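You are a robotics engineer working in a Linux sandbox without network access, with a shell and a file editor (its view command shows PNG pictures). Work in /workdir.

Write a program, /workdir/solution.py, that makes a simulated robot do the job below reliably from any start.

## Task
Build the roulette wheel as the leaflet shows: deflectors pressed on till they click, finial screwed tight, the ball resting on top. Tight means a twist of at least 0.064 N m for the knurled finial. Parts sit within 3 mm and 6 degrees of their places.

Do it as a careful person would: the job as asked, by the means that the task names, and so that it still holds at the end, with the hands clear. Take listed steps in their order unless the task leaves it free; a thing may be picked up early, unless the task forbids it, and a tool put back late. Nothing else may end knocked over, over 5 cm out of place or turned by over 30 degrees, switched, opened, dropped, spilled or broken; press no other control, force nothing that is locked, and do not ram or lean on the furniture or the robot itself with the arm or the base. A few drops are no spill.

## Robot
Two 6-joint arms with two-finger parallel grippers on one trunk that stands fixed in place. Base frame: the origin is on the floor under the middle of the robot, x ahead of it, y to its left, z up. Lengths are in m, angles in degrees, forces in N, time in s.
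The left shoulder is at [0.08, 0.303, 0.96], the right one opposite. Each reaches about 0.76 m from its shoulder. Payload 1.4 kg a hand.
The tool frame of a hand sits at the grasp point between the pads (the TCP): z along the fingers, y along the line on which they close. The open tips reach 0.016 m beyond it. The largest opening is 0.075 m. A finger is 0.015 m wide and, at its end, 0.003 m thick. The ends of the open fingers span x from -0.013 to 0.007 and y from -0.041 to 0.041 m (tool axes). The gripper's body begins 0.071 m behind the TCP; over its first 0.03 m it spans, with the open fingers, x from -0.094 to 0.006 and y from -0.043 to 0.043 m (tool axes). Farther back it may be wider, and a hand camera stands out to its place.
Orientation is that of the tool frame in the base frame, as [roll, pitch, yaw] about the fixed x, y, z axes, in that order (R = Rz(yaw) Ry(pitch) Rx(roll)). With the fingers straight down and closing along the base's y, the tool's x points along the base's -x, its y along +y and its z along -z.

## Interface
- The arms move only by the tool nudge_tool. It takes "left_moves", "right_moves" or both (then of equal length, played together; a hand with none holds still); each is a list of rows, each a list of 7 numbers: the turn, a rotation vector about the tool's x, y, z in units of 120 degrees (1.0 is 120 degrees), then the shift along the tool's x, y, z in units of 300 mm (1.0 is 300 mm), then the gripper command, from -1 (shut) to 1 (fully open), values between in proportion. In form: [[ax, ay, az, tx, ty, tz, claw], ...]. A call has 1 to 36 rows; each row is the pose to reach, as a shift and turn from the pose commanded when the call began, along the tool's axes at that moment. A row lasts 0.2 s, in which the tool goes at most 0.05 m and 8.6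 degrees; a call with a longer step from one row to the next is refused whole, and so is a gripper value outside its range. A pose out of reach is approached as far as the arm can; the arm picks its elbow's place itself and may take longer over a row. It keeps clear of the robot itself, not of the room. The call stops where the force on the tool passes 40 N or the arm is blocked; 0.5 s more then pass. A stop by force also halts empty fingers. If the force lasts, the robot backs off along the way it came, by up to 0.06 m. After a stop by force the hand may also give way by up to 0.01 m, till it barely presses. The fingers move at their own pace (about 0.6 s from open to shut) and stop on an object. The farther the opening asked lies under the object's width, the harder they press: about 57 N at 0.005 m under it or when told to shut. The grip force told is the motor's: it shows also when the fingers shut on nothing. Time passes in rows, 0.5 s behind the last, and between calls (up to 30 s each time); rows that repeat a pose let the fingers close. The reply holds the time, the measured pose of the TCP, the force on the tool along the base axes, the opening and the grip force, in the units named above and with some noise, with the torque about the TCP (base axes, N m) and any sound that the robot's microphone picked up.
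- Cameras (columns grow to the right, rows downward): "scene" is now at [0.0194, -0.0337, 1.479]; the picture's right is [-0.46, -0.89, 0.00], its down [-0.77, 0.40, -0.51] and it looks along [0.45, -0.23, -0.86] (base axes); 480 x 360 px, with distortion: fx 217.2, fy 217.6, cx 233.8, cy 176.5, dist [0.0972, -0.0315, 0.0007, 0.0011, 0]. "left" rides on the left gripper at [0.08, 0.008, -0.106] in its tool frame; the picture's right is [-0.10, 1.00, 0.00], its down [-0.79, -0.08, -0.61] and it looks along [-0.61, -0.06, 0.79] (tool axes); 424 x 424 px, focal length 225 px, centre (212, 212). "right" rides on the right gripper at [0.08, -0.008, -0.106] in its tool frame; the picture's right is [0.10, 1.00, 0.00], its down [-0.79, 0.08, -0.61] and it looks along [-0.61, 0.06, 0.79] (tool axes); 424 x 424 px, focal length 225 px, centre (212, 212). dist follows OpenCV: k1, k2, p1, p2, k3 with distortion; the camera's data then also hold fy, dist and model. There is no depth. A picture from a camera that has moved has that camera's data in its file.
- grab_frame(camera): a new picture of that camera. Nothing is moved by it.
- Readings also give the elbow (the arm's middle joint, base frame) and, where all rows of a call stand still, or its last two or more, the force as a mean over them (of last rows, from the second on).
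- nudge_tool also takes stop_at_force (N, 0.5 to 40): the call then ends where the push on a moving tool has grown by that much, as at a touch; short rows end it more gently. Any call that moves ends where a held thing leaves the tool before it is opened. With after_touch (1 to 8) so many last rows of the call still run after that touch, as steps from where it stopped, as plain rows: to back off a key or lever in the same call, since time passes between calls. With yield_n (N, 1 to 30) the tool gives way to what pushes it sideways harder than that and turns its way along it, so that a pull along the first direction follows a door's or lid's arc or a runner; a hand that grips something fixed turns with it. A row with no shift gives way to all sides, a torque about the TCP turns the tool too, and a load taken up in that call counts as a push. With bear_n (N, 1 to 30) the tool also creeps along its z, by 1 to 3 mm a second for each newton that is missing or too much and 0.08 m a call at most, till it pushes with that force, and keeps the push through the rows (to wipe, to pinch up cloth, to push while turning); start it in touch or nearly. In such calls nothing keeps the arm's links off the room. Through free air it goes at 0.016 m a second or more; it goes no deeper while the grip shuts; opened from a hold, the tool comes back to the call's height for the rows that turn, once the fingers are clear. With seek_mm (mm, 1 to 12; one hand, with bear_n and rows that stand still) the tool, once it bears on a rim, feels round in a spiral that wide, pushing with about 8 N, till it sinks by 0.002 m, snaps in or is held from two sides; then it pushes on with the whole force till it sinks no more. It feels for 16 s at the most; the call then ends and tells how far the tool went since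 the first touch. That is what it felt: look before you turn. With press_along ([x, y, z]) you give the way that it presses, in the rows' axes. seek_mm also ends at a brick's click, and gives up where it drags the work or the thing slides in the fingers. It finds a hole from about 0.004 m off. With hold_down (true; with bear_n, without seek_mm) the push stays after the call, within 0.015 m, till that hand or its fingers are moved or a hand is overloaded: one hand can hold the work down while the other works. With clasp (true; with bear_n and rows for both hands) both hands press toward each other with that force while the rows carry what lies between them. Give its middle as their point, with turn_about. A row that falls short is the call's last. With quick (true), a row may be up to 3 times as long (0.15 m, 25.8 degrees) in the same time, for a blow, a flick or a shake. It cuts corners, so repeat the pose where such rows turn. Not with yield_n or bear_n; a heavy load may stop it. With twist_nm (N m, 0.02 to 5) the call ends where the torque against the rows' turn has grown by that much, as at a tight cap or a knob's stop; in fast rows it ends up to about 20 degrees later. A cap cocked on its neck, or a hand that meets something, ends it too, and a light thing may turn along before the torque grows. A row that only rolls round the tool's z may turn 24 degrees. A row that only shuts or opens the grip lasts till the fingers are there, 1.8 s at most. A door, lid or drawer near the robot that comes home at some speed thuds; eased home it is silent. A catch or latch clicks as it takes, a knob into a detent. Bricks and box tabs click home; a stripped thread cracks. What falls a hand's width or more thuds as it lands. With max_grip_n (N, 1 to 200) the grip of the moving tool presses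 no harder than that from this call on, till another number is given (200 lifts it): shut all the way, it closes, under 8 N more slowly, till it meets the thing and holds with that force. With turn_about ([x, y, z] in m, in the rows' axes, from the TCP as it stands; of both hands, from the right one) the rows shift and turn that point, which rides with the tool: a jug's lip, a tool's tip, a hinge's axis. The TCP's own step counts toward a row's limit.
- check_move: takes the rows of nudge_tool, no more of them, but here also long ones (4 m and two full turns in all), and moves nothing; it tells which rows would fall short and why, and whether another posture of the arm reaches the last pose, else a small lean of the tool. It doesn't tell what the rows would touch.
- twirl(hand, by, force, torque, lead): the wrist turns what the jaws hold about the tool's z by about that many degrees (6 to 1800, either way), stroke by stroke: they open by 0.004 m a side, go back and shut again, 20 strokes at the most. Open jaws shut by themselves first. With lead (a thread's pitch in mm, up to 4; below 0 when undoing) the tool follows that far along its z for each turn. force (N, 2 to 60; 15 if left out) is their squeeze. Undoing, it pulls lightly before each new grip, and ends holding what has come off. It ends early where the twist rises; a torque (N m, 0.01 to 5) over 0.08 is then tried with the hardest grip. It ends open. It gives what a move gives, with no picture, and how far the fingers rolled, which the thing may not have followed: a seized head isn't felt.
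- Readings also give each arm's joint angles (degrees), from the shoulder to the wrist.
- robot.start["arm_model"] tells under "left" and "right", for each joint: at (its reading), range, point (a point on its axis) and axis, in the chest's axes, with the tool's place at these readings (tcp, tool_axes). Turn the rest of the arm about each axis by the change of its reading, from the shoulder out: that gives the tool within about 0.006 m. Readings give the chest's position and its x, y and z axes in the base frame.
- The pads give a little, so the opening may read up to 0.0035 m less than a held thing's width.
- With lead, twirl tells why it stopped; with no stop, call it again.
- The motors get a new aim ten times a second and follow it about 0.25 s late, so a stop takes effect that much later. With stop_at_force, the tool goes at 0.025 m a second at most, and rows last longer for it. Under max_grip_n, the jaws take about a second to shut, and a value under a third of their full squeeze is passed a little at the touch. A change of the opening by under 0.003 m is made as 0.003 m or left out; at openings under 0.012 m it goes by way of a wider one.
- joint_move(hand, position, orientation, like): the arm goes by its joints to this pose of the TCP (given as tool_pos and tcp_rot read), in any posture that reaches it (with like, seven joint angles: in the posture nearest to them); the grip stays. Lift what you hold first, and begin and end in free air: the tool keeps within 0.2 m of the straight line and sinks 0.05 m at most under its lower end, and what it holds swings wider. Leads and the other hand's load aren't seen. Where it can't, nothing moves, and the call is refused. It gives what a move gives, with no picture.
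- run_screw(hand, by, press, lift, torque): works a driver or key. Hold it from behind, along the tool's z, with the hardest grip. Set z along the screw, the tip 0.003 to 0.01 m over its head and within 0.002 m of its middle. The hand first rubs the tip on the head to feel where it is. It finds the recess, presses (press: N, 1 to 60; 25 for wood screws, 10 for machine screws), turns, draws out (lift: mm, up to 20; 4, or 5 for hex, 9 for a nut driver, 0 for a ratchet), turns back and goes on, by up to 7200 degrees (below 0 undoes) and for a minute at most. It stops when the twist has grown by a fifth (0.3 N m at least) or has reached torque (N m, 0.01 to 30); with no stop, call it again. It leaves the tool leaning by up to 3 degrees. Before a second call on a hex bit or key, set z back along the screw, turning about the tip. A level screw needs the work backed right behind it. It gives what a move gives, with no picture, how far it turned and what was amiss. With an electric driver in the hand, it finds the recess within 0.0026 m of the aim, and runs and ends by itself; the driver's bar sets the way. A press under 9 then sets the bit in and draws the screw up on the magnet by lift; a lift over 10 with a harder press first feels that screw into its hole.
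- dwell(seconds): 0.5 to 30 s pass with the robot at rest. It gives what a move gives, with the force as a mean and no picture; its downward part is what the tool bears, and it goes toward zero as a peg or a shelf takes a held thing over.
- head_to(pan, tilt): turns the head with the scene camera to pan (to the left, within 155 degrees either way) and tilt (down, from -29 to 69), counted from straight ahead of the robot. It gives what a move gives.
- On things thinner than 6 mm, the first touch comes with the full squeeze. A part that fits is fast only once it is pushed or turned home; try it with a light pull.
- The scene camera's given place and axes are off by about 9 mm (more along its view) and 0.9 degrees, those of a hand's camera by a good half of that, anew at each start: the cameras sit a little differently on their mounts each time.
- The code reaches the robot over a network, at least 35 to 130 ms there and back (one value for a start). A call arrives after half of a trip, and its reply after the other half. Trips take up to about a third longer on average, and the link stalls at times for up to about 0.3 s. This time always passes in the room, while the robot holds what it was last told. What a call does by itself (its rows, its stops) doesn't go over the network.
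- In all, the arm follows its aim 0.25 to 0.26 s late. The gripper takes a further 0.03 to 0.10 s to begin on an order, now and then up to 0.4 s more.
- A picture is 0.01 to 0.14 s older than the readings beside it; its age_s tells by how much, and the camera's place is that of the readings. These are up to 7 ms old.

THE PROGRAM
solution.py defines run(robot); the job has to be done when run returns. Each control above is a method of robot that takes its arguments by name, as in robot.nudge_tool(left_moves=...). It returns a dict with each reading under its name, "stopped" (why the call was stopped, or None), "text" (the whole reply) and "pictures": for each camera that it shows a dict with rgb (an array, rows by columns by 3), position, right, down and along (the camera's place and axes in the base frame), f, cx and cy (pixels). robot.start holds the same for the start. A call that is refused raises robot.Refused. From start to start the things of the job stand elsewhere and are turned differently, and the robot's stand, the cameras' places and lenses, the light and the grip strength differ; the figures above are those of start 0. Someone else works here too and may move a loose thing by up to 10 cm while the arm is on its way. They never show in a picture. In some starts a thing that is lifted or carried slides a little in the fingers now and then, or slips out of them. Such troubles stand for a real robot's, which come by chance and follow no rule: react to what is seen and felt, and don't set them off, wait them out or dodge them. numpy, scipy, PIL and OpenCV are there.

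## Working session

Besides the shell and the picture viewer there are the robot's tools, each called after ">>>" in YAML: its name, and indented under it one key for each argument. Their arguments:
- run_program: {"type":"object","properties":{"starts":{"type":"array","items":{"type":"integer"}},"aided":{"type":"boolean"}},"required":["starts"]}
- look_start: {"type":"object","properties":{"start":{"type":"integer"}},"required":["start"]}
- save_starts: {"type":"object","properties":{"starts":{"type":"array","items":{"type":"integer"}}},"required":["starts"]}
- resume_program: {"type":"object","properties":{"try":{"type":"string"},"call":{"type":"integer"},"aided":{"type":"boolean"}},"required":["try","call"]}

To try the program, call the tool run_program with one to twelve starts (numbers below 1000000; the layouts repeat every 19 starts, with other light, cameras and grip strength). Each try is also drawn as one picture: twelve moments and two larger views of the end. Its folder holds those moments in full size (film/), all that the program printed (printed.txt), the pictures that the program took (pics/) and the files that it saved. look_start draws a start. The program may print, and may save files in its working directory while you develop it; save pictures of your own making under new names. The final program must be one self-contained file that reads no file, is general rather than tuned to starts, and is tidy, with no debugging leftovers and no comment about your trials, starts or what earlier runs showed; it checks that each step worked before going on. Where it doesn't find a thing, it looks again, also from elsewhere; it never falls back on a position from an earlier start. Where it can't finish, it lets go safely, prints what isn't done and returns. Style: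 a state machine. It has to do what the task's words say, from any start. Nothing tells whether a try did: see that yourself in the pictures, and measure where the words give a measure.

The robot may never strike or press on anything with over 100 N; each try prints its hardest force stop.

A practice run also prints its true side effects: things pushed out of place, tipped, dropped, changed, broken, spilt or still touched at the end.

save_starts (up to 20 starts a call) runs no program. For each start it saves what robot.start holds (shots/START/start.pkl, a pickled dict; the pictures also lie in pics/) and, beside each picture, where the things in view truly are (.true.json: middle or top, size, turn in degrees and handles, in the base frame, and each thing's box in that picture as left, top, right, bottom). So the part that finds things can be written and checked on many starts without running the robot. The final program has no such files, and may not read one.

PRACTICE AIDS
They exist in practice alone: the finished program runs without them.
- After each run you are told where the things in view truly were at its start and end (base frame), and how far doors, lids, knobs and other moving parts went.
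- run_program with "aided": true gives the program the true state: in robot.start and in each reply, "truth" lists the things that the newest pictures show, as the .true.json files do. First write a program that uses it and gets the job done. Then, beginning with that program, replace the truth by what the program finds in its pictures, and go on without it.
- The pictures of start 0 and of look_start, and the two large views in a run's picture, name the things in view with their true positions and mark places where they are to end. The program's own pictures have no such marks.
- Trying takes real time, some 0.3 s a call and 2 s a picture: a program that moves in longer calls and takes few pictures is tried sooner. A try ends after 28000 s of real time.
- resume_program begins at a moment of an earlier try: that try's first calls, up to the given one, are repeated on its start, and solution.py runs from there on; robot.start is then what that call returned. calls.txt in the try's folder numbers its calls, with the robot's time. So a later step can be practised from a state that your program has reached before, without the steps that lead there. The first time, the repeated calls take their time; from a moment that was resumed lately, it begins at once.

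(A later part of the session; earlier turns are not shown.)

```bash
cd /workdir && cat src/e_arm.py
```

```text
# --------------------------------------------------------------------------- calibration and arms

class Trouble(Exception):
    """A step did not work out as planned."""


class Calibration:
    """A Kalman filter over the errors of both arms' readings and the places of the things seen.

    An arm's errors: six joint offsets, shift and tilt of its base, the give of three joints under
    weight, a step in the tool's frame, and what is left over in each joint at the present posture.
    """
    LEFT_OVER = np.full(6, 0.12 * DEG)
    SIGMAS = np.hstack([np.array([0.8, 0.6, 0.6, 2.5, 1.5, 4]) * DEG, [5 * MM] * 3, [0.3 * DEG, 0.5 * DEG],
                        [0.001, 0.002, 0.003], spread(0.8 * MM, 0.25 * DEG), LEFT_OVER])
    SIZE = len(SIGMAS)

    def __init__(self):
        self.errors = np.zeros((2, self.SIZE))
        self.errors[:, 10:14] = -0.7 * DEG, 0.0008, 0, 0.0055
        self.things, self.postures = [], np.zeros((2, 6))
        self.covariance = variances(self.SIGMAS, self.SIGMAS)

    def span(self, item):
        if isinstance(item, Thing):
            return 2 * self.SIZE + 6 * self.things.index(item) + np.arange(6)
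        return item.index * self.SIZE + np.arange(self.SIZE)

    def put(self, thing, T, covariance):
        """Starts afresh with a thing at about this pose."""
        if thing not in self.things:
            self.things.append(thing)
            self.covariance = np.pad(self.covariance, (0, 6))
        span = self.span(thing)
        thing.carrier, thing.place = None, T
        self.covariance[span], self.covariance[:, span] = 0, 0
        self.covariance[np.ix_(span, span)] = covariance

    def hand(self, arm, q, errors=None):
        """The true pose of the tool at these angles of the joints."""
        e = self.errors[arm.index] if errors is None else errors
        bent = q + e[..., :6] + e[..., 20:]
        bent[..., 1:4] += e[..., 11:14] * arm.chain.weight_torques(q)[..., 1:4]
        base = pose(arm.chain.base + e[..., 6:9], rot(e[..., 9:11] @ np.eye(2, 3))) @ pose(-arm.chain.base)
        return base @ arm.chain.forward(bent) @ pose(e[..., 14:17], rot(e[..., 17:20]))

    def visit(self, arm, q):
        """Turns to another posture: what was left over at the last one fades as the joints move on."""
        keep, rest = math.exp(-norm(q - self.postures[arm.index]) / (40 * DEG)), self.span(arm)[-6:]
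        self.postures[arm.index] = q
        self.errors[arm.index, -6:] *= keep
        self.covariance[rest] *= keep
        self.covariance[:, rest] *= keep
        self.covariance[rest, rest] += (1 - keep ** 2) * self.LEFT_OVER ** 2

    def slopes(self, view, thing):
        """How a thing seems to step in a view with each of the unknowns."""
        hands = self.hand(view.arm, view.links, self.errors[view.arm.index] + 1e-5 * np.eye(self.SIZE))
        slopes = np.zeros((6, len(self.covariance)))
        slopes[:, self.span(view.arm)] = gap(view.hand @ inv(hands) @ thing.pose, thing.pose).T / 1e-5
        slopes[:, self.span(thing)] = np.eye(6)
        return slopes

    def doubt(self, view, thing):
        """How far from its pose a thing may seem to be in a view."""
        view.recall()
        slopes = self.slopes(view, thing)
        return slopes @ self.covariance @ slopes.T + misreading(view.eye, thing)

    def learn(self, view, thing, found):
        """Takes in a fit that began from the thing's pose and its doubt."""
        doubt = self.doubt(view, thing)
        gain = self.covariance @ self.slopes(view, thing).T @ np.linalg.inv(doubt)
        change = gain @ gap(found.pose, thing.pose)
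        self.covariance -= gain @ (doubt - found.covariance) @ gain.T
        self.errors += change[:2 * self.SIZE].reshape(2, -1)
        for other, step in zip(self.things, change[2 * self.SIZE:].reshape(-1, 6)):
            if other.place is not None and not other.carrier:
                other.place = moved(other.place, step)
        view.recall()

    def save(self):
        return self.errors.copy(), self.covariance.copy(), self.postures.copy(), [t.place for t in self.things]

    def restore(self, saved):
        self.errors, self.covariance, self.postures, places = saved
        for thing, place in zip(self.things, places):
            thing.place = place


class HandView(View):
    """A picture of a hand's camera, which keeps the posture that it was taken in."""

    def __init__(self, arm, picture):
        super().__init__(picture['rgb'], None, picture['f'], (picture['cx'] - 0.5, picture['cy'] - 0.5))
        self.arm, self.links, self.opening = arm, arm.links, arm.opening
        self.recall()

    def recall(self):
        """Brings the camera's pose up to date with the calibration."""
        self.arm.calibration.visit(self.arm, self.links)
        self.hand = self.arm.calibration.hand(self.arm, self.links)
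        self.camera = self.hand @ self.arm.mount

    def without_hand(self):
        self.recall()
        for corners in sides(FINGER.corners, self.opening) + [PALM.corners]:
            self.cover(apply(self.hand, corners))
        self.cover_shape(PLATE, np.eye(4))
        return self

    def share_in_sight(self, thing):
        """How much of a thing's outline lies in the open part of the picture, if it is near enough."""
        self.recall()
        edges = self.outline(thing.shape, thing.pose, every=5, whole=True)
        points = apply(thing.pose, edges[:, :3])
        return np.mean(self.shows(self.project(points)) & (norm(points - self.eye) < 0.5)) if len(points) else 0.0

    def spot(self, kind, place):
        """The best fit of a kind of part near a place, with its pose in the hand's frame."""
        found = spot_part(self, kind, place)
        found.pose = inv(self.hand) @ found.pose
        return found


class Arm:
    """One arm: its readings, its command, its camera, and its moves in true poses."""
    ROW_SHIFT, ROW_TURN, MOST_ROWS = 0.04, 7.5 * DEG, 36
    PLAY = np.array([0.14, 0, 0, 0, 0.09, 0.04]) * DEG
    STIFFNESS = np.array([80, 80, 80, 10, 10, 10])
    DEAD = PLAY + np.array([0.14, 0.32, 0.18, 0.14, 0.16, 0.18]) * DEG

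    def __init__(self, robot, side, calibration):
        self.robot, self.side, self.calibration = robot, side, calibration
        self.index, self.sign = (0, 1) if side == 'left' else (1, -1)
        self.chain = Chain(np.add(robot.start['chest position'], [0.06, 0.3 * self.sign, 0]))
        self.q, self.play, self.sounds = None, np.zeros(6), ''
        self.take(robot.start)
        self.command, self.sag, self.taken_up = self.read, np.zeros(6), np.zeros(6)
        self.claw = 1.0
        self.held = None
        self.mount = self.first_mount = inv(self.read) @ camera_of(robot.start['pictures'][side])

    def take(self, reply):
        self.reply = reply
        turn = Rotation.from_euler('xyz', reply[self.side + '_tcp_rot'], degrees=True)
        self.read = pose(reply[self.side + '_tool_pos'], turn.as_matrix())
        self.opening = reply[self.side + '_gripper_width']
        self.force = np.array(reply[self.side + '_force'])
        self.sounds += str(reply.get('heard') or '')
        before, self.q = self.q, self.chain.inverse(self.read)
        if before is not None:
            self.play = np.clip(self.play - (self.q - before), -self.PLAY, self.PLAY)
        self.calibration.visit(self, self.links)

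    @property
    def links(self):
        """The joints' angles, which trail the motors' by their play."""
        return self.q + self.play

    @property
    def pose(self):
        return self.calibration.hand(self, self.links)

    def distance(self, places):
        return norm((places - self.chain.base)[..., :2])

    def joints_for(self, T):
        """The joints' angles at which the tool has this true pose."""
        read = T @ inv(self.pose) @ self.read
        for _ in range(3):
            q = self.chain.inverse(read)
            read = T @ inv(self.calibration.hand(self, q)) @ self.chain.forward(q)
        return self.chain.inverse(read)

    def reaches(self, T):
        """The joints' slack at true poses."""
        return self.chain.slack(self.joints_for(T))

    def send(self, commands, touching=False, **options):
        """Runs through commanded poses, a row each.  In free air, notes how the joints sag."""
        for first in range(0, len(commands), self.MOST_ROWS):
            batch = np.array(commands[first:first + self.MOST_ROWS])
            relative = inv(self.command) @ batch
            rows = np.column_stack([rotvec(axes(relative)) / (120 * DEG), pos(relative) / 0.3,
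                                    np.full(len(batch), self.claw)])
            self.take(self.robot.nudge_tool(**{self.side + '_moves': rows.tolist()}, **options))
            for turn in np.diff(self.chain.inverse(np.array([self.command, *batch])), axis=0):
                self.taken_up = np.clip(self.taken_up + turn, -self.DEAD, self.DEAD)
            self.command = batch[-1]
            if self.reply['stopped']:
                self.command = self.read
                return False
            if 'out of reach' in self.reply['text']:
                self.command = self.chain.forward(self.links + self.taken_up + self.sag)
                return False
        if not touching:
            self.sag += 0.7 * (self.chain.inverse(self.command) - self.links - self.taken_up - self.sag)
        return True

    def eased(self, path, pace=1.0):
        """The poses of path(0..1) in rows that begin and end gently."""
        fine = gap(path(np.linspace(0, 1, 21)[1:]), path(np.linspace(0, 1, 21)[:-1]))
        rows = 20 * max(norm(fine[:, :3]).max() / self.ROW_SHIFT, norm(fine[:, 3:]).max() / self.ROW_TURN) / pace
        speeds = np.ones(max(1, math.ceil(rows)))
        if len(speeds) > 1:
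            speeds = np.hstack([0.4, speeds, 0.5, 0.15])
        return path(np.cumsum(speeds) / speeds.sum())

    def swing(self, goal, pace=1.0):
        """Goes to a posture, straight in the joints' space."""
        for _ in range(5):
            q = self.chain.inverse(self.command)
            if self.send(self.eased(lambda u: self.chain.forward(q + np.outer(u, goal + self.sag - q)), pace)):
                return
            if not self.reply['stopped'] and abs(self.q - goal).max() < 3 * DEG:
                return
            if not self.chain.strain(self.q):
                break
            pace = min(pace, 0.4)
        raise Trouble(f'the {self.side} arm was stopped: {self.reply["stopped"] or "out of reach"}')

    def glide(self, command, pace=1.0, **options):
        """Moves the commanded pose in a straight line."""
        step = gap(command, self.command)
        return self.send(self.eased(lambda u: moved(self.command, np.outer(u, step)), pace), **options)

    def command_for(self, T, push=(0, 0, 0)):
        """The command that takes the tool to a true pose, there to push with the fingertips by a force."""
        goal = self.joints_for(T)
        take_up = np.clip(self.taken_up + 3 * (goal - self.links), -self.DEAD, self.DEAD)
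        give = np.hstack([push, np.cross(TIP * T[:3, 2], push)]) @ self.chain.jacobian(goal) / self.STIFFNESS
        return self.chain.forward(goal + self.sag + take_up + give)

    def line(self, T, push=(0, 0, 0), **options):
        return self.glide(self.command_for(T, push), 0.3, **options)

    def miss(self, T):
        """How far the fingertips are from a pose; height counts less, a degree as a millimetre."""
        tips = pose([0, 0, TIP])
        step = gap(T @ tips, self.pose @ tips)
        return max(norm(step[:2]), abs(step[2]) / 1.5, norm(step[3:] * [1, 1, 0.5]) * 0.7 * MM / DEG)

    def settle(self, T, within=0.7 * MM):
        """Moves and corrects till the soft joints have truly brought the tool to a pose."""
        sag, misses = self.sag.copy(), [self.miss(T)]
        while misses[-1] > within and len(misses) < 8:
            self.line(T)
            misses.append(self.miss(T))
            if len(misses) > 2 and min(misses[-2:]) > max(3 * MM, 0.75 * misses[-2]):
                self.sag = sag
                trace('blocked', np.array(misses) / MM, self.force)
                raise Trouble(f'something is in the way of the {self.side} hand')

    def rise(self, height, **options):
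        self.line(raised(self.pose, height), **options)

    def dab(self, T):
        """Comes down through a pose by the shoulder alone, which is surer than by three sticking joints."""
        shoulder = np.eye(6)[1]
        turn = shoulder / self.distance(pos(T))
        self.settle(self.calibration.hand(self, self.joints_for(T) - 3 * MM * turn), 0.5 * MM)
        goal = self.chain.inverse(self.command) + 11 * MM * turn + shoulder * (self.DEAD - self.taken_up)
        self.glide(self.chain.forward(goal), 0.2, touching=True)

    def set_opening(self, opening, **options):
        self.claw = float(np.clip(2 * opening / FULL_OPENING - 1, -1, 1))
        self.send([self.command] * 2, touching=True, **options)

    def picture(self):
        return HandView(self, self.robot.grab_frame(camera=self.side)['pictures'][self.side])

    def view(self):
        return self.picture().without_hand()

    def clearance(self, T, things, floor=0.0):
        """How near the hand, with what it holds, comes to the things at true poses."""
        points = hand_points(self.opening)
        if self.held:
            points = np.vstack([points, apply(self.held.place, self.held.shape.points)])
        points = apply(T, points)
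        return np.minimum(clearance(points, things), points[..., 2].min(-1) - TABLE - floor)
```

```bash
cd /workdir && cat src/f_bench.py
```

```text
# ------------------------------------------------------------------------- the bench and its motions

class Bench:
    """What is known of the table, and the moves and looks that do not touch anything."""
    PARKED = np.array([55, -20, 100, 80, 0, 0]) * DEG

    def __init__(self, robot):
        self.robot = robot
        self.calibration = Calibration()
        self.arms = [Arm(robot, side, self.calibration) for side in ('right', 'left')]
        self.bowl, self.leaflet = Thing(BOWL), Thing(LEAFLET, name='leaflet')
        self.parts = [Part(kind) for kind in KINDS.values() for _ in range(4 if kind.name == 'deflector' else 1)]
        self.leads, self.suspects, self.mistaken, self.bad_spots = [], [], {}, []
        self.border = None
        self.working = None
        self.calibrated = set()
        self.bowl_found = False
        self.random = np.random.default_rng(0)

    def things(self, *without):
        """All that stands on the table."""
        return [thing for thing in [self.bowl, self.leaflet] + self.parts
                if thing.place is not None and thing not in without and thing.carrier not in self.arms]

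    def loose(self, *without):
        return [thing for thing in self.things(self.bowl, self.leaflet, *without) if not thing.carrier]

    # ---- moving through the air

    def parking(self, arm):
        return self.PARKED * [arm.sign, 1, 1, 1, 1, 1]

    def use(self, arm):
        """One arm works at a time; the other waits out of the way."""
        if self.working not in (None, arm):
            self.travel(self.working, self.calibration.hand(self.working, self.parking(self.working)))
        self.working = arm

    def detours(self, arm, T):
        """Postures above a pose and nearer to the shoulder, with what each costs."""
        up, back = grid([0, 0.03, 0.07, 0.12, 0.18], [0, 0.03, 0.08, 0.16]).T
        inward = -level(heading(pos(T) - arm.chain.base))
        q = arm.joints_for(pose(pos(T) + np.outer(up, UP) + np.outer(back, inward), axes(T)))
        usable = arm.chain.slack(q) > min(2 * DEG, arm.chain.slack(q[0]) - 1e-6)
        strain = np.maximum(arm.chain.strain(q) - arm.chain.strain(q[0]), 0)
        return q[usable], (up + 1.3 * back + 0.2 * strain)[usable]

    def travel(self, arm, goal, margin=0.022, pace=1.0):
        """Takes the hand to a true pose, over and round whatever is in the way."""
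        self.use(arm)
        things = self.things()

        def room(q):
            return arm.clearance(self.calibration.hand(arm, q), things, floor=0.025)

        def is_free(a, b, least):
            count = 3 + int(abs(b - a).max() / (2.5 * DEG))
            return np.all(room(np.linspace(a, b, count)) > least)

        (exits, exit_costs), (entries, entry_costs) = self.detours(arm, arm.pose), self.detours(arm, goal)
        first, last = exits[0], entries[0]
        if arm.chain.slack(last) < 0:
            raise Trouble('a pose is out of reach')
        near_start, near_goal = (min(margin, room(q) - 2 * MM) for q in (first, last))
        short = norm(pos(goal) - pos(arm.pose)) < 0.08
        if is_free(first, last, min(near_start, near_goal) if short else margin):
            return arm.swing(last, pace=pace)
        exit_room, entry_room = room(exits), room(entries)
        for k in np.argsort(np.add.outer(exit_costs, entry_costs), axis=None):
            i, j = divmod(k, len(entries))
            if (min(exit_room[i], entry_room[j]) > margin and is_free(first, exits[i], near_start)
                    and is_free(entries[j], last, near_goal) and is_free(exits[i], entries[j], margin)):
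                for q in [exits[i]] * bool(i) + [entries[j]] * bool(j):
                    arm.swing(q, pace)
                return arm.swing(last, pace)
        raise Trouble('no free way for the hand')

    # ---- looking

    def viewpoints(self, arm, target, distance, yaw=None, pitch=0.0, aim=18 * DEG):
        """Hand poses from which the camera sees the target below the fingers, the best first."""
        radial = heading(target - arm.chain.base)
        turn, tip, farther = grid(steps(120, 10) * DEG, np.arange(0, 61, 6) * DEG, [1, 1.2, 1.5, 2]).T
        R = hand_axes(radial + turn, tip)
        ray = np.array([-math.sin(aim), 0, math.cos(aim)])
        T = pose(target - np.einsum('nij,nj->ni', R, pos(arm.mount) + np.outer(distance * farther, ray)), R)
        q = arm.joints_for(T)
        order = np.argsort(abs(wrap(radial + turn - (radial if yaw is None else yaw))) + 2 * abs(tip - pitch)
                           + 3 * farther + arm.chain.strain(q))
        screens = [Thing(BARE_BOWL, self.bowl.pose), Thing(PLATE, np.eye(4)), self.leaflet]
        for k in order[(arm.chain.slack(q[order]) > 6 * DEG) & (q[order, 2] > 38 * DEG)]:
            eye = pos(T[k] @ arm.mount)
            if (not any(screen.hides(target[None], eye)[0] for screen in screens)
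                    and arm.clearance(T[k], self.things(), floor=0.025) > 0.022):
                yield T[k]

    def look_at(self, arm, target, distance, **wishes):
        for T in self.viewpoints(arm, target, distance, **wishes):
            self.travel(arm, T)
            return arm.view()
        raise Trouble('no place to look from')

    def arm_for(self, place):
        """The arm that is best put to look at a place, ready to do so."""
        arm = min(self.arms, key=lambda arm: arm.distance(place) - 0.1 * (arm is self.working)
                  - 0.1 * (arm in self.calibrated) + 0.3 * (arm.distance(place) > 0.68))
        self.calibrate(arm)
        return arm

    def accept(self, view, thing, found, least):
        """Takes a fit into the calibration, if it is good and no great surprise."""
        step = gap(found.pose, thing.pose)
        surprise = step @ np.linalg.solve(self.calibration.doubt(view, thing), step)
        trace('see', thing.name, found.score, found.count, surprise, step / spread(MM, DEG))
        if found.score < least or found.count < 15 or surprise > 30:
            return False
        self.calibration.learn(view, thing, found)
        return True

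    def see_bowl(self, view):
        doubt, prior = self.calibration.doubt(view, self.bowl), self.bowl.pose
        others = [part for part in self.parts if part.carrier]
        start = search(view, BARE_BOWL, prior, doubt, others).pose
        play = min(3 / math.sqrt(np.linalg.inv(doubt)[5, 5]), math.pi / 4)
        if play > 2.5 * DEG:
            turns = steps(play, 0.25 * DEG)
            pegs = view.outline(PEGS_ALONE, start, whole=True)
            scores = view.score(pegs, start @ upright((0, 0, 0), turns), 1) - 0.1 * (turns / play) ** 2
            start = start @ upright((0, 0, 0), turns[scores.argmax()])
        return self.accept(view, self.bowl, fit([(view, BOWL)], start, prior, doubt, (2, 1.5), others), 0.6)

    def see(self, view, thing, slack=0.0):
        """Tells whether a view shows a thing at about its place, and learns from that."""
        if self.bowl in (thing, thing.carrier):
            return self.see_bowl(view)
        found = search(view, thing.shape, thing.pose, self.calibration.doubt(view, thing), self.things(thing))
        if thing is self.leaflet:
            return self.accept(view, thing, found, 0.7)
        seen = self.accept(view, thing, judged(view, thing.kind, found), thing.kind.least - slack)
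        if seen and thing.name == 'wheel':
            thing.place = thing.place @ upright((0, 0, 0), wheel_turn(view, thing.pose))
        return seen

    def check_bowl(self, view):
        """The bowl must show at its place, unless the wheel in the hand hides most of it."""
        held = [view.arm.held] if view.arm.held else []
        if not self.see_bowl(view) and len(view.outline(BOWL, self.bowl.pose, held)) > 80:
            self.bowl_found = False
            raise Trouble('the bowl is not where it was')

    def close_view(self, arm, part, turn=0.0):
        return self.look_at(arm, part.centre, 0.17 + part.kind.radius, yaw=heading(part.centre - arm.chain.base) + turn)

    def see_held(self, view):
        """Finds how the part lies between the fingers."""
        part, turn = view.arm.held, np.kron(np.eye(2), axes(view.hand))
        prior = view.hand @ part.gripped
        play = turn @ variances(np.array([1.5, 0.4, 1.0]) * MM, np.array([0.4, 0.5, 1.5]) * DEG) @ turn.T
        found = search(view, part.shape, prior, play + misreading(view.eye, part))
        doubt = play + misreading(view.eye, part, 5)
        part.place = inv(view.hand) @ moved(prior, play @ np.linalg.solve(doubt, gap(found.pose, prior)))
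        if part.name == 'wheel':
            turn = upright((0, 0, 0), wheel_turn(view, view.hand @ part.place))
            part.place, part.gripped = part.place @ turn, part.gripped @ turn
        trace('held', found.score, found.count, gap(part.place, part.gripped) / spread(MM, DEG))
        return found.score

    # ---- finding the bowl

    def park(self):
        """Takes both arms up and aside, before anything is known of the table."""
        for arm in self.arms:
            arm.glide(raised(arm.read, max(1.04 - arm.read[2, 3], 0.001)))
            arm.swing(self.parking(arm))

    def head_look(self, pan, tilt):
        self.robot.head_to(pan=float(pan), tilt=float(tilt))
        return head_view(self.robot.grab_frame(camera='scene')['pictures']['scene'])

    def spot_bowl(self):
        """The bowl and the leaflet, as the head's camera sees them."""
        self.use(None)
        first = self.robot.start['head pan, tilt'][0]
        for turn in (0, -30, 30, -60, 60):
            view = self.head_look(first + turn, 50)
            place, score = spot_bowl(view)
            if score > 0.5:
                if self.calibrated:
                    return place, self.leaflet.pose
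                leaflet, contrast = spot_leaflet(view, place)
                if contrast > 0.25:
                    return place, leaflet
        raise Trouble('the bowl and the leaflet were not found')

    def find_bowl(self):
        """Finds the bowl from afar, then exactly.  At first, its side that faces the leaflet is the back."""
        place, leaflet = self.spot_bowl()
        if not self.calibrated:
            self.calibration.put(self.leaflet, leaflet, standing(0.015, 3 * DEG))
        front = self.bowl if self.calibrated else self.leaflet
        self.calibration.put(self.bowl, upright([*place[:2], TABLE], heading(front.pose[:, 0])),
                             standing(0.015, 12 * DEG))
        if self.calibrated:
            arm = min(self.calibrated, key=lambda arm: arm.distance(place))
            if not self.see_bowl(self.look_at(arm, place + 0.05 * UP, 0.27, pitch=10 * DEG)):
                raise Trouble('the bowl is not where it seemed to be')
        else:
            self.arm_for(place)
            self.leaflet.place = moved(leaflet, [*(pos(self.bowl.pose) - place)[:2], 0, 0, 0, 0])
        self.bowl_found = True

    def calibrate(self, arm):
        """Finds the camera's place on the hand and the arm's errors, from looks into the bowl."""
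        if arm in self.calibrated:
            return
        self.use(arm)
        centre = pos(self.bowl.pose) + 0.05 * UP
        radial, views = heading(centre - arm.chain.base), []
        for turn, pitch, distance in ((0, 10, 0.27), (-50, 10, 0.24), (50, 10, 0.24), (0, 30, 0.23)):
            goal = next(self.viewpoints(arm, centre, distance, radial + turn * DEG, pitch * DEG), None)
            if goal is not None:
                self.travel(arm, goal)
                views.append(arm.picture())
        saved, (arm.mount, score) = self.calibration.save(), fit_mount(arm.first_mount, views)
        if score < 0.4 or not all(self.see_bowl(view.without_hand()) for view in views):
            self.calibration.restore(saved)
            self.bowl_found = False
            raise Trouble(f'the {arm.side} camera did not see the bowl where it was')
        self.calibrated.add(arm)

    # ---- finding the parts

    def masked(self, view, *without):
        """The view with all known things left out, after learning from them."""
        for thing in self.things(*without):
            if not thing.carrier and view.share_in_sight(thing) > 0.3:
                self.see(view, thing)
        for thing in self.things(*without):
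            self.mask(view, thing)
        return view

    def mask(self, view, thing):
        view.cover_shape(thing.shape, thing.pose, 3 if isinstance(thing, Part) else 5)
        if thing.name == 'ball':
            view.cover_shape(STAND, raised(thing.pose, -0.01))

    def scan(self, centre, radius, within):
        """Masked views that between them show the table round a place, from within some distance."""
        cells = grid(centre[0] + steps(radius, 0.02), centre[1] + steps(radius, 0.02), [TABLE + 5 * MM])
        cells = cells[(norm(cells - centre) < radius) & (cells[:, 0] > 0.18) & (self.leaflet.local(cells)[:, 1] < -0.03)
                      & (np.minimum(*[arm.distance(cells) for arm in self.arms]) < 0.77)
                      & (clearance(cells[:, None], self.things()) > 0.015)]
        views, unaimed = [], norm(cells - centre) < 0.47
        while len(views) < 8 / within and unaimed.any():
            gain = (norm(cells[unaimed, None] - cells) < 0.1) @ (1.3 - norm(cells - centre) / radius)
            if views and gain.max() < 4:
                break
            target = cells[unaimed][gain.argmax()]
            unaimed &= norm(cells - target) > 0.06
            arm = self.arm_for(target)
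            yaw = heading(target - arm.chain.base) + self.random.uniform(-40, 40) * DEG * (self.border is not None)
            goals = self.viewpoints(arm, target, min(0.26, 0.7 * within), yaw)
            goal = next((T for T in goals if T[2, 3] > TABLE + 0.07), None)
            if goal is not None:
                self.travel(arm, goal)
                view = self.masked(arm.view())
                shown = view.shows(view.project(cells[:, None] + 0.01 * level(QUARTERS))).all(1)
                unseen = ~(view.takes_in(cells, within) & shown)
                cells, unaimed, views = cells[unseen], unaimed[unseen], views + [view]
                trace('scan', arm.side, target, len(cells))
        return views

    def look_for(self, kind, views):
        """Looks for the lost parts of a kind in the views, and in the close ones that are added on the way."""
        lost = [part for part in self.parts if part.kind is kind and part.place is None]
        tried, searched = list(self.mistaken.get(kind, [])), 0
        while lost and searched < len(views) < 50:
            sightings = [(view, view.spot(kind, place)) for view in views[searched:]
                         for place in likely_places(view.without_hand(), kind, 8 if kind.paint is jagged else 3)]
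            searched = len(views)
            for view, found in sorted(sightings, key=lambda sighting: -sighting[1].score):
                view.recall()
                T = view.hand @ found.pose
                if (lost and found.score > kind.least and view.shows(view.project(apply(T, kind.shape.centre[None])))[0]
                        and all(norm(pos(T) - other) > 0.012 for other in tried)):
                    tried.append(pos(T))
                    if self.confirm(lost[-1], T, view, views):
                        lost.pop()

    def look_for_parts(self, centre, radius, within):
        """Looks for the parts whose places are unknown, round a place."""
        views = self.scan(centre, radius, within)
        for kind in KINDS.values():
            self.look_for(kind, views)
        if self.border is None:
            self.border = ConvexHull(np.vstack([apply(thing.pose, thing.shape.points)[:, :2]
                                                for thing in self.things()])).equations

    def sighted(self, view, part, T):
        """Starts afresh with a part that a view seems to show at this pose."""
        self.put(part, T, 0.03)
        found = fit([(view, part.shape)], T, part.pose, self.calibration.doubt(view, part), (1.5, 1.5))
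        self.accept(view, part, found, 0)

    def confirm(self, part, T, first, views):
        """Takes a part to be where the first view seems to show it, if two more or a close one agree."""
        self.put(part, T, 0.03)
        saved = self.calibration.save()
        self.sighted(first, part, T)
        others = [view for view in views if view is not first and view.share_in_sight(part) > 0.6]
        votes = [self.see(view, part) for view in sorted(others, key=lambda view: norm(view.eye - part.centre))[:3]]
        trace('try', part.name, part.centre, tilt_of(part.pose) / DEG, votes)
        confirmed = votes.count(True) > 1 and not part.askew
        if not confirmed:
            try:
                view = self.masked(self.close_view(first.arm, part), part)
                found = view.spot(part.kind, part.centre * [1, 1, 0] + TABLE * UP)
                trace('close', found.score)
                if found.score > part.kind.least:
                    self.sighted(view, part, view.hand @ found.pose)
                confirmed = found.score > part.kind.least or self.see(view, part)
                if confirmed:
                    views.append(view)
            except Trouble as trouble:
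                print(f'No close look at a possible {part.name}: {trouble}')
        if not confirmed:
            self.calibration.restore(saved)
            part.place = None
            return False
        trace('found', part.name, part.centre, tilt_of(part.pose) / DEG)
        for view in views:
            view.recall()
            self.mask(view, part)
        return True

    def put(self, part, T, shift):
        """Notes that a part lies on the table at about this pose; flat, unless it plainly leans."""
        part.inspected, part.tried = False, []
        turn = 12 * DEG if 1 < part.kind.copies < 36 else 0.1 * DEG
        if tilt_of(T) > 4 * DEG:
            return self.calibration.put(part, T, variances([shift, shift, 3 * MM, 4 * DEG, 4 * DEG, 4 * DEG]))
        floor = part.kind.floors[abs(TABLE + part.kind.floors - T[2, 3]).argmin()]
        self.calibration.put(part, upright([*pos(T)[:2], TABLE + floor], heading(T[:, 0])), standing(shift, turn))
```

```bash
cd /workdir && cat src/h_handling.py
```

```text
# ------------------------------------------------------------------------------------- handling

@dataclass
class Carry:
    """Which arm takes which part by which grasp, and the pose in which the part is to end."""
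    cost: float
    part: Part = None
    arm: Arm = None
    grasp: tuple = None
    goal: np.ndarray = None
    seat: np.ndarray = None    # With a seat, the goal is in the bowl's frame; without, on the table.
    fast: bool = False         # A deflector has clicked, or a finial has taken the twist.


class Handler(Bench):
    """Plans how to carry parts, picks them up and sets them down.

    Costs of grasps are tables like a kind's grasps: a row for each turn in which the part looks
    alike.  A part that is taken by one grasp can be left by any other in the same column.
    """
    GAP, RAIL, RELAY_COST = 6 * MM, 0.045, 0.7

    def outside(self, points):
        """How far points lie outside the part of the table that the things stood on."""
        return (points[..., :2] @ self.border[:, :2].T + self.border[:, 2]).max(-1)

    def room(self, hands, opening, things):
        """The hand's clearance at these poses; away from the things, the table may have a rail."""
        points = apply(hands, hand_points(opening))
        body = points[:, 2 * len(FINGER.points):]
        height = body[..., 2] - TABLE
        low = height < self.RAIL
        height[low] = np.minimum(height[low], 0.03 - self.outside(body[low]))
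        return np.min([clearance(points, things, 0.012), height.min(-1) - 5 * MM,
                       10 * (points[..., 2].min(-1) - TABLE)], 0)

    def grasp_costs(self, arm, part, T, lift=0.05, gap=GAP, columns=True, without=()):
        """What each grasp costs for the part at a pose and up to `lift` above; infinite if it fails."""
        hands, opening = T @ part.kind.grasps, part.kind.width + 2 * gap
        pitch, slope = np.arctan2(-hands[..., 2, 0], -hands[..., 2, 2]), abs(hands[..., 2, 1])
        usable = columns & (abs(pitch - 12 * DEG) < 52 * DEG) & (slope < 0.5)
        usable[usable] = arm.chain.slack(arm.chain.inverse(hands[usable])) > -8 * DEG
        costs = np.full(usable.shape, np.inf)
        if usable.any():
            hands, pitch, slope = hands[usable], pitch[usable], slope[usable]
            q = arm.joints_for(np.array([hands, raised(hands, lift)]))
            slack = arm.chain.slack(q).min(0)
            room = np.where(slack > 3 * DEG, 1.0, 0.0)
            for height in (0, 0.02):
                free = room > 0
                room[free] = np.minimum(room[free], self.room(raised(hands[free], height), opening,
                                                              self.things(part, *without)))
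            posture = 0.1 * abs(q[0, :, 5]) + np.maximum(25 * DEG - slack, 0) + 0.3 * arm.chain.strain(q).max(0)
            tips = apply(hands, np.array([[0, opening / 2, TIP], [0, -opening / 2, TIP]]))
            risk = 100 * np.maximum(6 * MM - room, 0) + 30 * np.maximum(self.outside(tips).max(-1), 0)
            costs[usable] = np.where(room > 0, abs(pitch) + np.maximum(-pitch, 0) + slope + posture + risk, np.inf)
        return costs + abs(part.kind.yaw) * (part.name == 'deflector') + 20 * part.kind.pinch

    def lying_on(self, part):
        """The loose parts that cover some of this one."""
        points = apply(part.pose, part.shape.points)
        return [other for other in self.loose(part)
                if other.askew and other.centre[2] > part.centre[2] and other.hides(points, part.centre + UP).any()]

    def take_costs(self, arm, part, without=()):
        costs = np.full(part.kind.grasps.shape[:2], np.inf)
        if part.carrier is arm:
            costs[part.grasp] = 0
        elif part.carrier not in self.arms and set(self.lying_on(part)) <= set(without):
            costs = self.grasp_costs(arm, part, part.pose, without=without)
            for line in part.tried:
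                costs += 2 * ((part.pose @ part.kind.grasps)[..., :3, 1] @ line) ** 6
        return costs

    def seat_costs(self, arm, part, seat):
        kind = part.kind
        costs = 2 * self.grasp_costs(arm, part, self.bowl.pose @ raised(seat, kind.drop),
                                     SPINDLE_TOP + 0.025 - kind.seat - kind.drop, 4 * MM)
        costs += 6 * np.maximum(kind.pitch - 30 * DEG, 0)
        if part.name == 'deflector':
            eyes = pos(self.bowl.pose @ seat @ kind.grasps @ arm.mount)[..., :2] - pos(self.bowl.pose)[:2]
            (x, y), behind = pos(self.bowl.pose @ seat)[:2] - pos(self.bowl.pose)[:2], kind.pitch > 20 * DEG
            costs += 2 * behind * (abs(heading(-eyes @ [[x, -y], [y, x]])) < 25 * DEG)    # the spindle hides it
        if part.name == 'finial':
            stroke = np.isfinite(costs).sum(0)
            costs += np.where(stroke > 6, 25 / np.maximum(stroke, 1), np.inf)
        return costs

    def plan_fitting(self, part, seat, takes, gives):
        """The best way to carry a part straight to its seat."""
        carries = []
        if part.carrier is self.bowl:
            takes = gives = {arm: takes[arm] + gives[arm] for arm in self.arms}
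        for arm in self.arms:
            totals = takes[arm].min(0) + gives[arm].min(0)
            column = totals.argmin()
            i, j = takes[arm][:, column].argmin(), gives[arm][:, column].argmin()
            carries.append(Carry(totals[column], part, arm, (i, column), seat @ part.kind.turns[j - i], seat))
        return min(carries, key=lambda carry: carry.cost)

    def free_spots(self, part, away):
        """Poses on the table with room round them, at least so far away from the part, in no order."""
        centre = pos(self.bowl.pose)
        spots = self.random.permutation(grid(centre[0] + steps(0.6, 0.015), centre[1] + steps(0.6, 0.015), [TABLE]))
        spots = spots[(self.outside(spots) < 0.01 - part.kind.radius) & (norm(spots - part.centre) > away)]
        missed = [place for other in self.parts if other.place is None for place in self.mistaken.get(other.kind, [])]
        for bad in self.bad_spots + missed:
            spots = spots[norm(spots - bad) > 0.05 + part.kind.radius]
        discs = spots[:, None] + 5 * MM * UP + (part.kind.radius + 8 * MM) * np.vstack(
            [size * level(np.arange(16) * math.pi / 8) for size in (0, 0.35, 0.7, 1)])
        spots = spots[(clearance(discs, self.things(part)) > 0.012)
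                      & (clearance(spots[:, None] + 0.02 * UP, [self.leaflet], 0.08) > 0.07)]
        return upright(spots, self.random.uniform(0, 2 * math.pi, len(spots)))

    def plan_relay(self, part, takes, gives=None, rest=np.eye(4)):
        """The best way to set a part down elsewhere, flat or as `rest` tells, and to go on from there."""
        def onward(T):
            if gives is None:
                return norm(pos(T) - pos(part.pose))
            costs = [(self.grasp_costs(arm, part, T, columns=worthwhile(gives[arm])).min(0) + gives[arm].min(0)).min()
                     for arm in self.arms]
            return min(*costs, 20 + 10 * norm(pos(T) - pos(self.bowl.pose)))

        def worthwhile(costs):
            return costs.min(0) < costs.min() + 0.8

        best, tried = Carry(np.inf), 0
        away = max(0.04 + part.kind.radius * (gives is None), (2 * part.kind.radius + 0.01) * part.askew)
        for T in self.free_spots(part, away)[:250] @ rest:
            for arm in self.arms:
                puts = self.grasp_costs(arm, part, T, columns=worthwhile(takes[arm]))
                totals = takes[arm].min(0) + puts.min(0) + self.RELAY_COST + 0.5 * (arm not in self.calibrated)
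                column = totals.argmin()
                if totals[column] < best.cost:
                    i, j = takes[arm][:, column].argmin(), puts[:, column].argmin()
                    carry = Carry(totals[column] + onward(T), part, arm, (i, column), T @ part.kind.turns[j - i])
                    best, tried = min(best, carry, key=lambda carry: carry.cost), tried + 1
            if tried > (25 if best.cost < 20 else 60):
                break
        return best

    def plan(self, parts, seats):
        """The best next carry that brings one of the parts to one of the seats, or nearer to it."""
        takes = {part: {arm: self.take_costs(arm, part) for arm in self.arms} for part in parts}
        gives = [{arm: self.seat_costs(arm, parts[0], seat) for arm in self.arms} for seat in seats]
        best = min([Carry(np.inf)] + [self.plan_fitting(part, seat, takes[part], give) for part in parts
                                      for seat, give in zip(seats, gives) if not part.askew or part.carrier is self.bowl],
                   key=lambda carry: carry.cost)

        def least(costs):
            return min(table.min() for table in costs.values())

        part, give = min(parts, key=lambda part: least(takes[part])), min(gives, key=least, default=None)
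        if not np.isfinite(least(takes[part])) or part.carrier is self.bowl or (part.name == 'ball' and best.part):
            return best
        if give is None or best.cost > least(takes[part]) + least(give) + 2 * self.RELAY_COST:
            best = min(best, self.plan_relay(part, takes[part], give), key=lambda carry: carry.cost)
        return best if best.part else self.plan_turn(part, takes[part])

    def plan_turn(self, part, takes):
        """Lays a part that is on its side so that it can be stood up from there."""
        kind = part.kind
        if not kind.sideways.any() or (tilt_of(part.pose) < 60 * DEG and not part.carrier):
            return Carry(np.inf)
        standing_up = np.where(kind.sideways | (kind.pitch > 55 * DEG), np.inf, np.zeros(kind.grasps.shape[:2]))
        lying = pose([-kind.height / 2, 0, kind.radius], rot([0, math.pi / 2, 0]))
        return self.plan_relay(part, takes, dict.fromkeys(self.arms, standing_up), lying)

    def in_the_way(self, parts):
        """A loose part without which one of these could be gripped."""
        for part in parts:
            loose = sorted(self.loose(part), key=lambda other: norm(other.centre - part.centre) - other.kind.radius)
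            for without in [[other] for other in loose[:4]] + [loose[:2], loose[:4]]:
                if any(np.isfinite(self.take_costs(arm, part, without)).any() for arm in self.arms):
                    yield without[0]

    # ---- doing

    def inspect(self, part):
        """Looks closely at a part and at what stands round it; tells whether it is there."""
        arm = self.arm_for(part.centre)
        for turn in (0, 50, -50):
            view = self.close_view(arm, part, turn * DEG)
            if view.share_in_sight(self.bowl) > 0.4:
                self.check_bowl(view)
            if self.see(view, part) and (part.name != 'wheel' or green_pocket(view, part.pose) is not None):
                self.suspects += [other for other in self.loose(part) if view.share_in_sight(other) > 0.8
                                  and not self.see(view, other) and not other.inspected
                                  and norm(other.centre - part.centre) < 0.08 + other.kind.radius]
                return True
        return False

    def pick(self, carry):
        """Grips the part and lifts it, unless it is on its spindle already."""
        arm, part, kind = carry.arm, carry.part, carry.part.kind
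        grasp, above = kind.grasps[carry.grasp], kind.height - kind.lows[0] + 8 * MM
        part.inspected = False
        part.tried.append((part.pose @ grasp)[:3, 1])
        self.calibrate(arm)
        self.travel(arm, raised(part.pose @ grasp, above + 0.03))
        arm.set_opening(kind.width + 2 * self.GAP + 3 * MM)
        for height in (above, 4 * MM, 0):
            if not self.see(arm.view(), part, 0.1) and height > 4 * MM:
                self.suspects.append(part)
                raise Trouble(f'the {part.name} does not show under the hand')
            arm.settle(raised(part.pose @ grasp, height), within=0.8 * MM + height / 5)
            trace('settled', gap(arm.pose, raised(part.pose @ grasp, height)) / spread(MM, DEG))
        self.see(arm.view(), part, 0.1)
        arm.set_opening(0, max_grip_n=200)
        step = gap(inv(arm.pose) @ part.pose, inv(grasp))
        trace('gripped', arm.opening / MM, arm.reply[arm.side + '_gripper_force'], step / spread(MM, DEG))
        if abs(arm.opening + MM - kind.width) > 4 * MM:
            arm.set_opening(max(arm.opening, kind.width) + 2 * self.GAP)
            self.suspects.append(part)
            raise Trouble(f'the fingers did not close on the {part.name}')
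        if part.askew:
            self.leads.append(pos(part.pose))
        threaded = part.carrier is self.bowl
        part.carrier, part.grasp, arm.held = arm, carry.grasp, part
        part.place = part.gripped = moved(inv(grasp), step * [1, 0, 1, 0, 1, 0])
        if not threaded:
            arm.rise(0.04)
            self.check_grip(arm)

    def check_grip(self, arm):
        if arm.opening < arm.held.kind.width - 6 * MM:
            part, arm.held = arm.held, None
            self.lose(part)
            raise Trouble(f'the {part.name} slipped out of the fingers')

    def lose(self, part):
        self.leads.append(pos(part.pose) * [1, 1, 0] + TABLE * UP)
        part.carrier = part.place = None

    def release(self, arm, gap):
        part, arm.held = arm.held, None
        arm.set_opening(arm.opening + 2 * gap)
        part.hand_over(self.bowl)

    def set_down(self, carry):
        arm, part = carry.arm, carry.part
        self.see_held(arm.view())
        T = carry.goal @ inv(part.place)
        self.travel(arm, raised(T, 0.04))
        self.check_grip(arm)
        self.bad_spots.append(pos(carry.goal))
        arm.settle(raised(T, 0.012), within=2 * MM)
        for depth in (3 * MM, 8 * MM, 13 * MM):
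            arm.line(raised(T, -depth), touching=True)
            trace('down', gap(arm.pose, T) / spread(MM, DEG), arm.force)
            if arm.pose[2, 3] > T[2, 3] - depth + 3 * MM:
                break
        if arm.pose[2, 3] > T[2, 3] + 7 * MM:
            raise Trouble(f'the {part.name} did not get down to the table')
        self.bad_spots.pop()
        arm.rise(0, touching=True)
        self.release(arm, self.GAP)
        self.put(part, pose([*pos(part.pose)[:2], carry.goal[2, 3]], axes(carry.goal)), 3 * MM)
        arm.rise(part.kind.height + 0.02)
```

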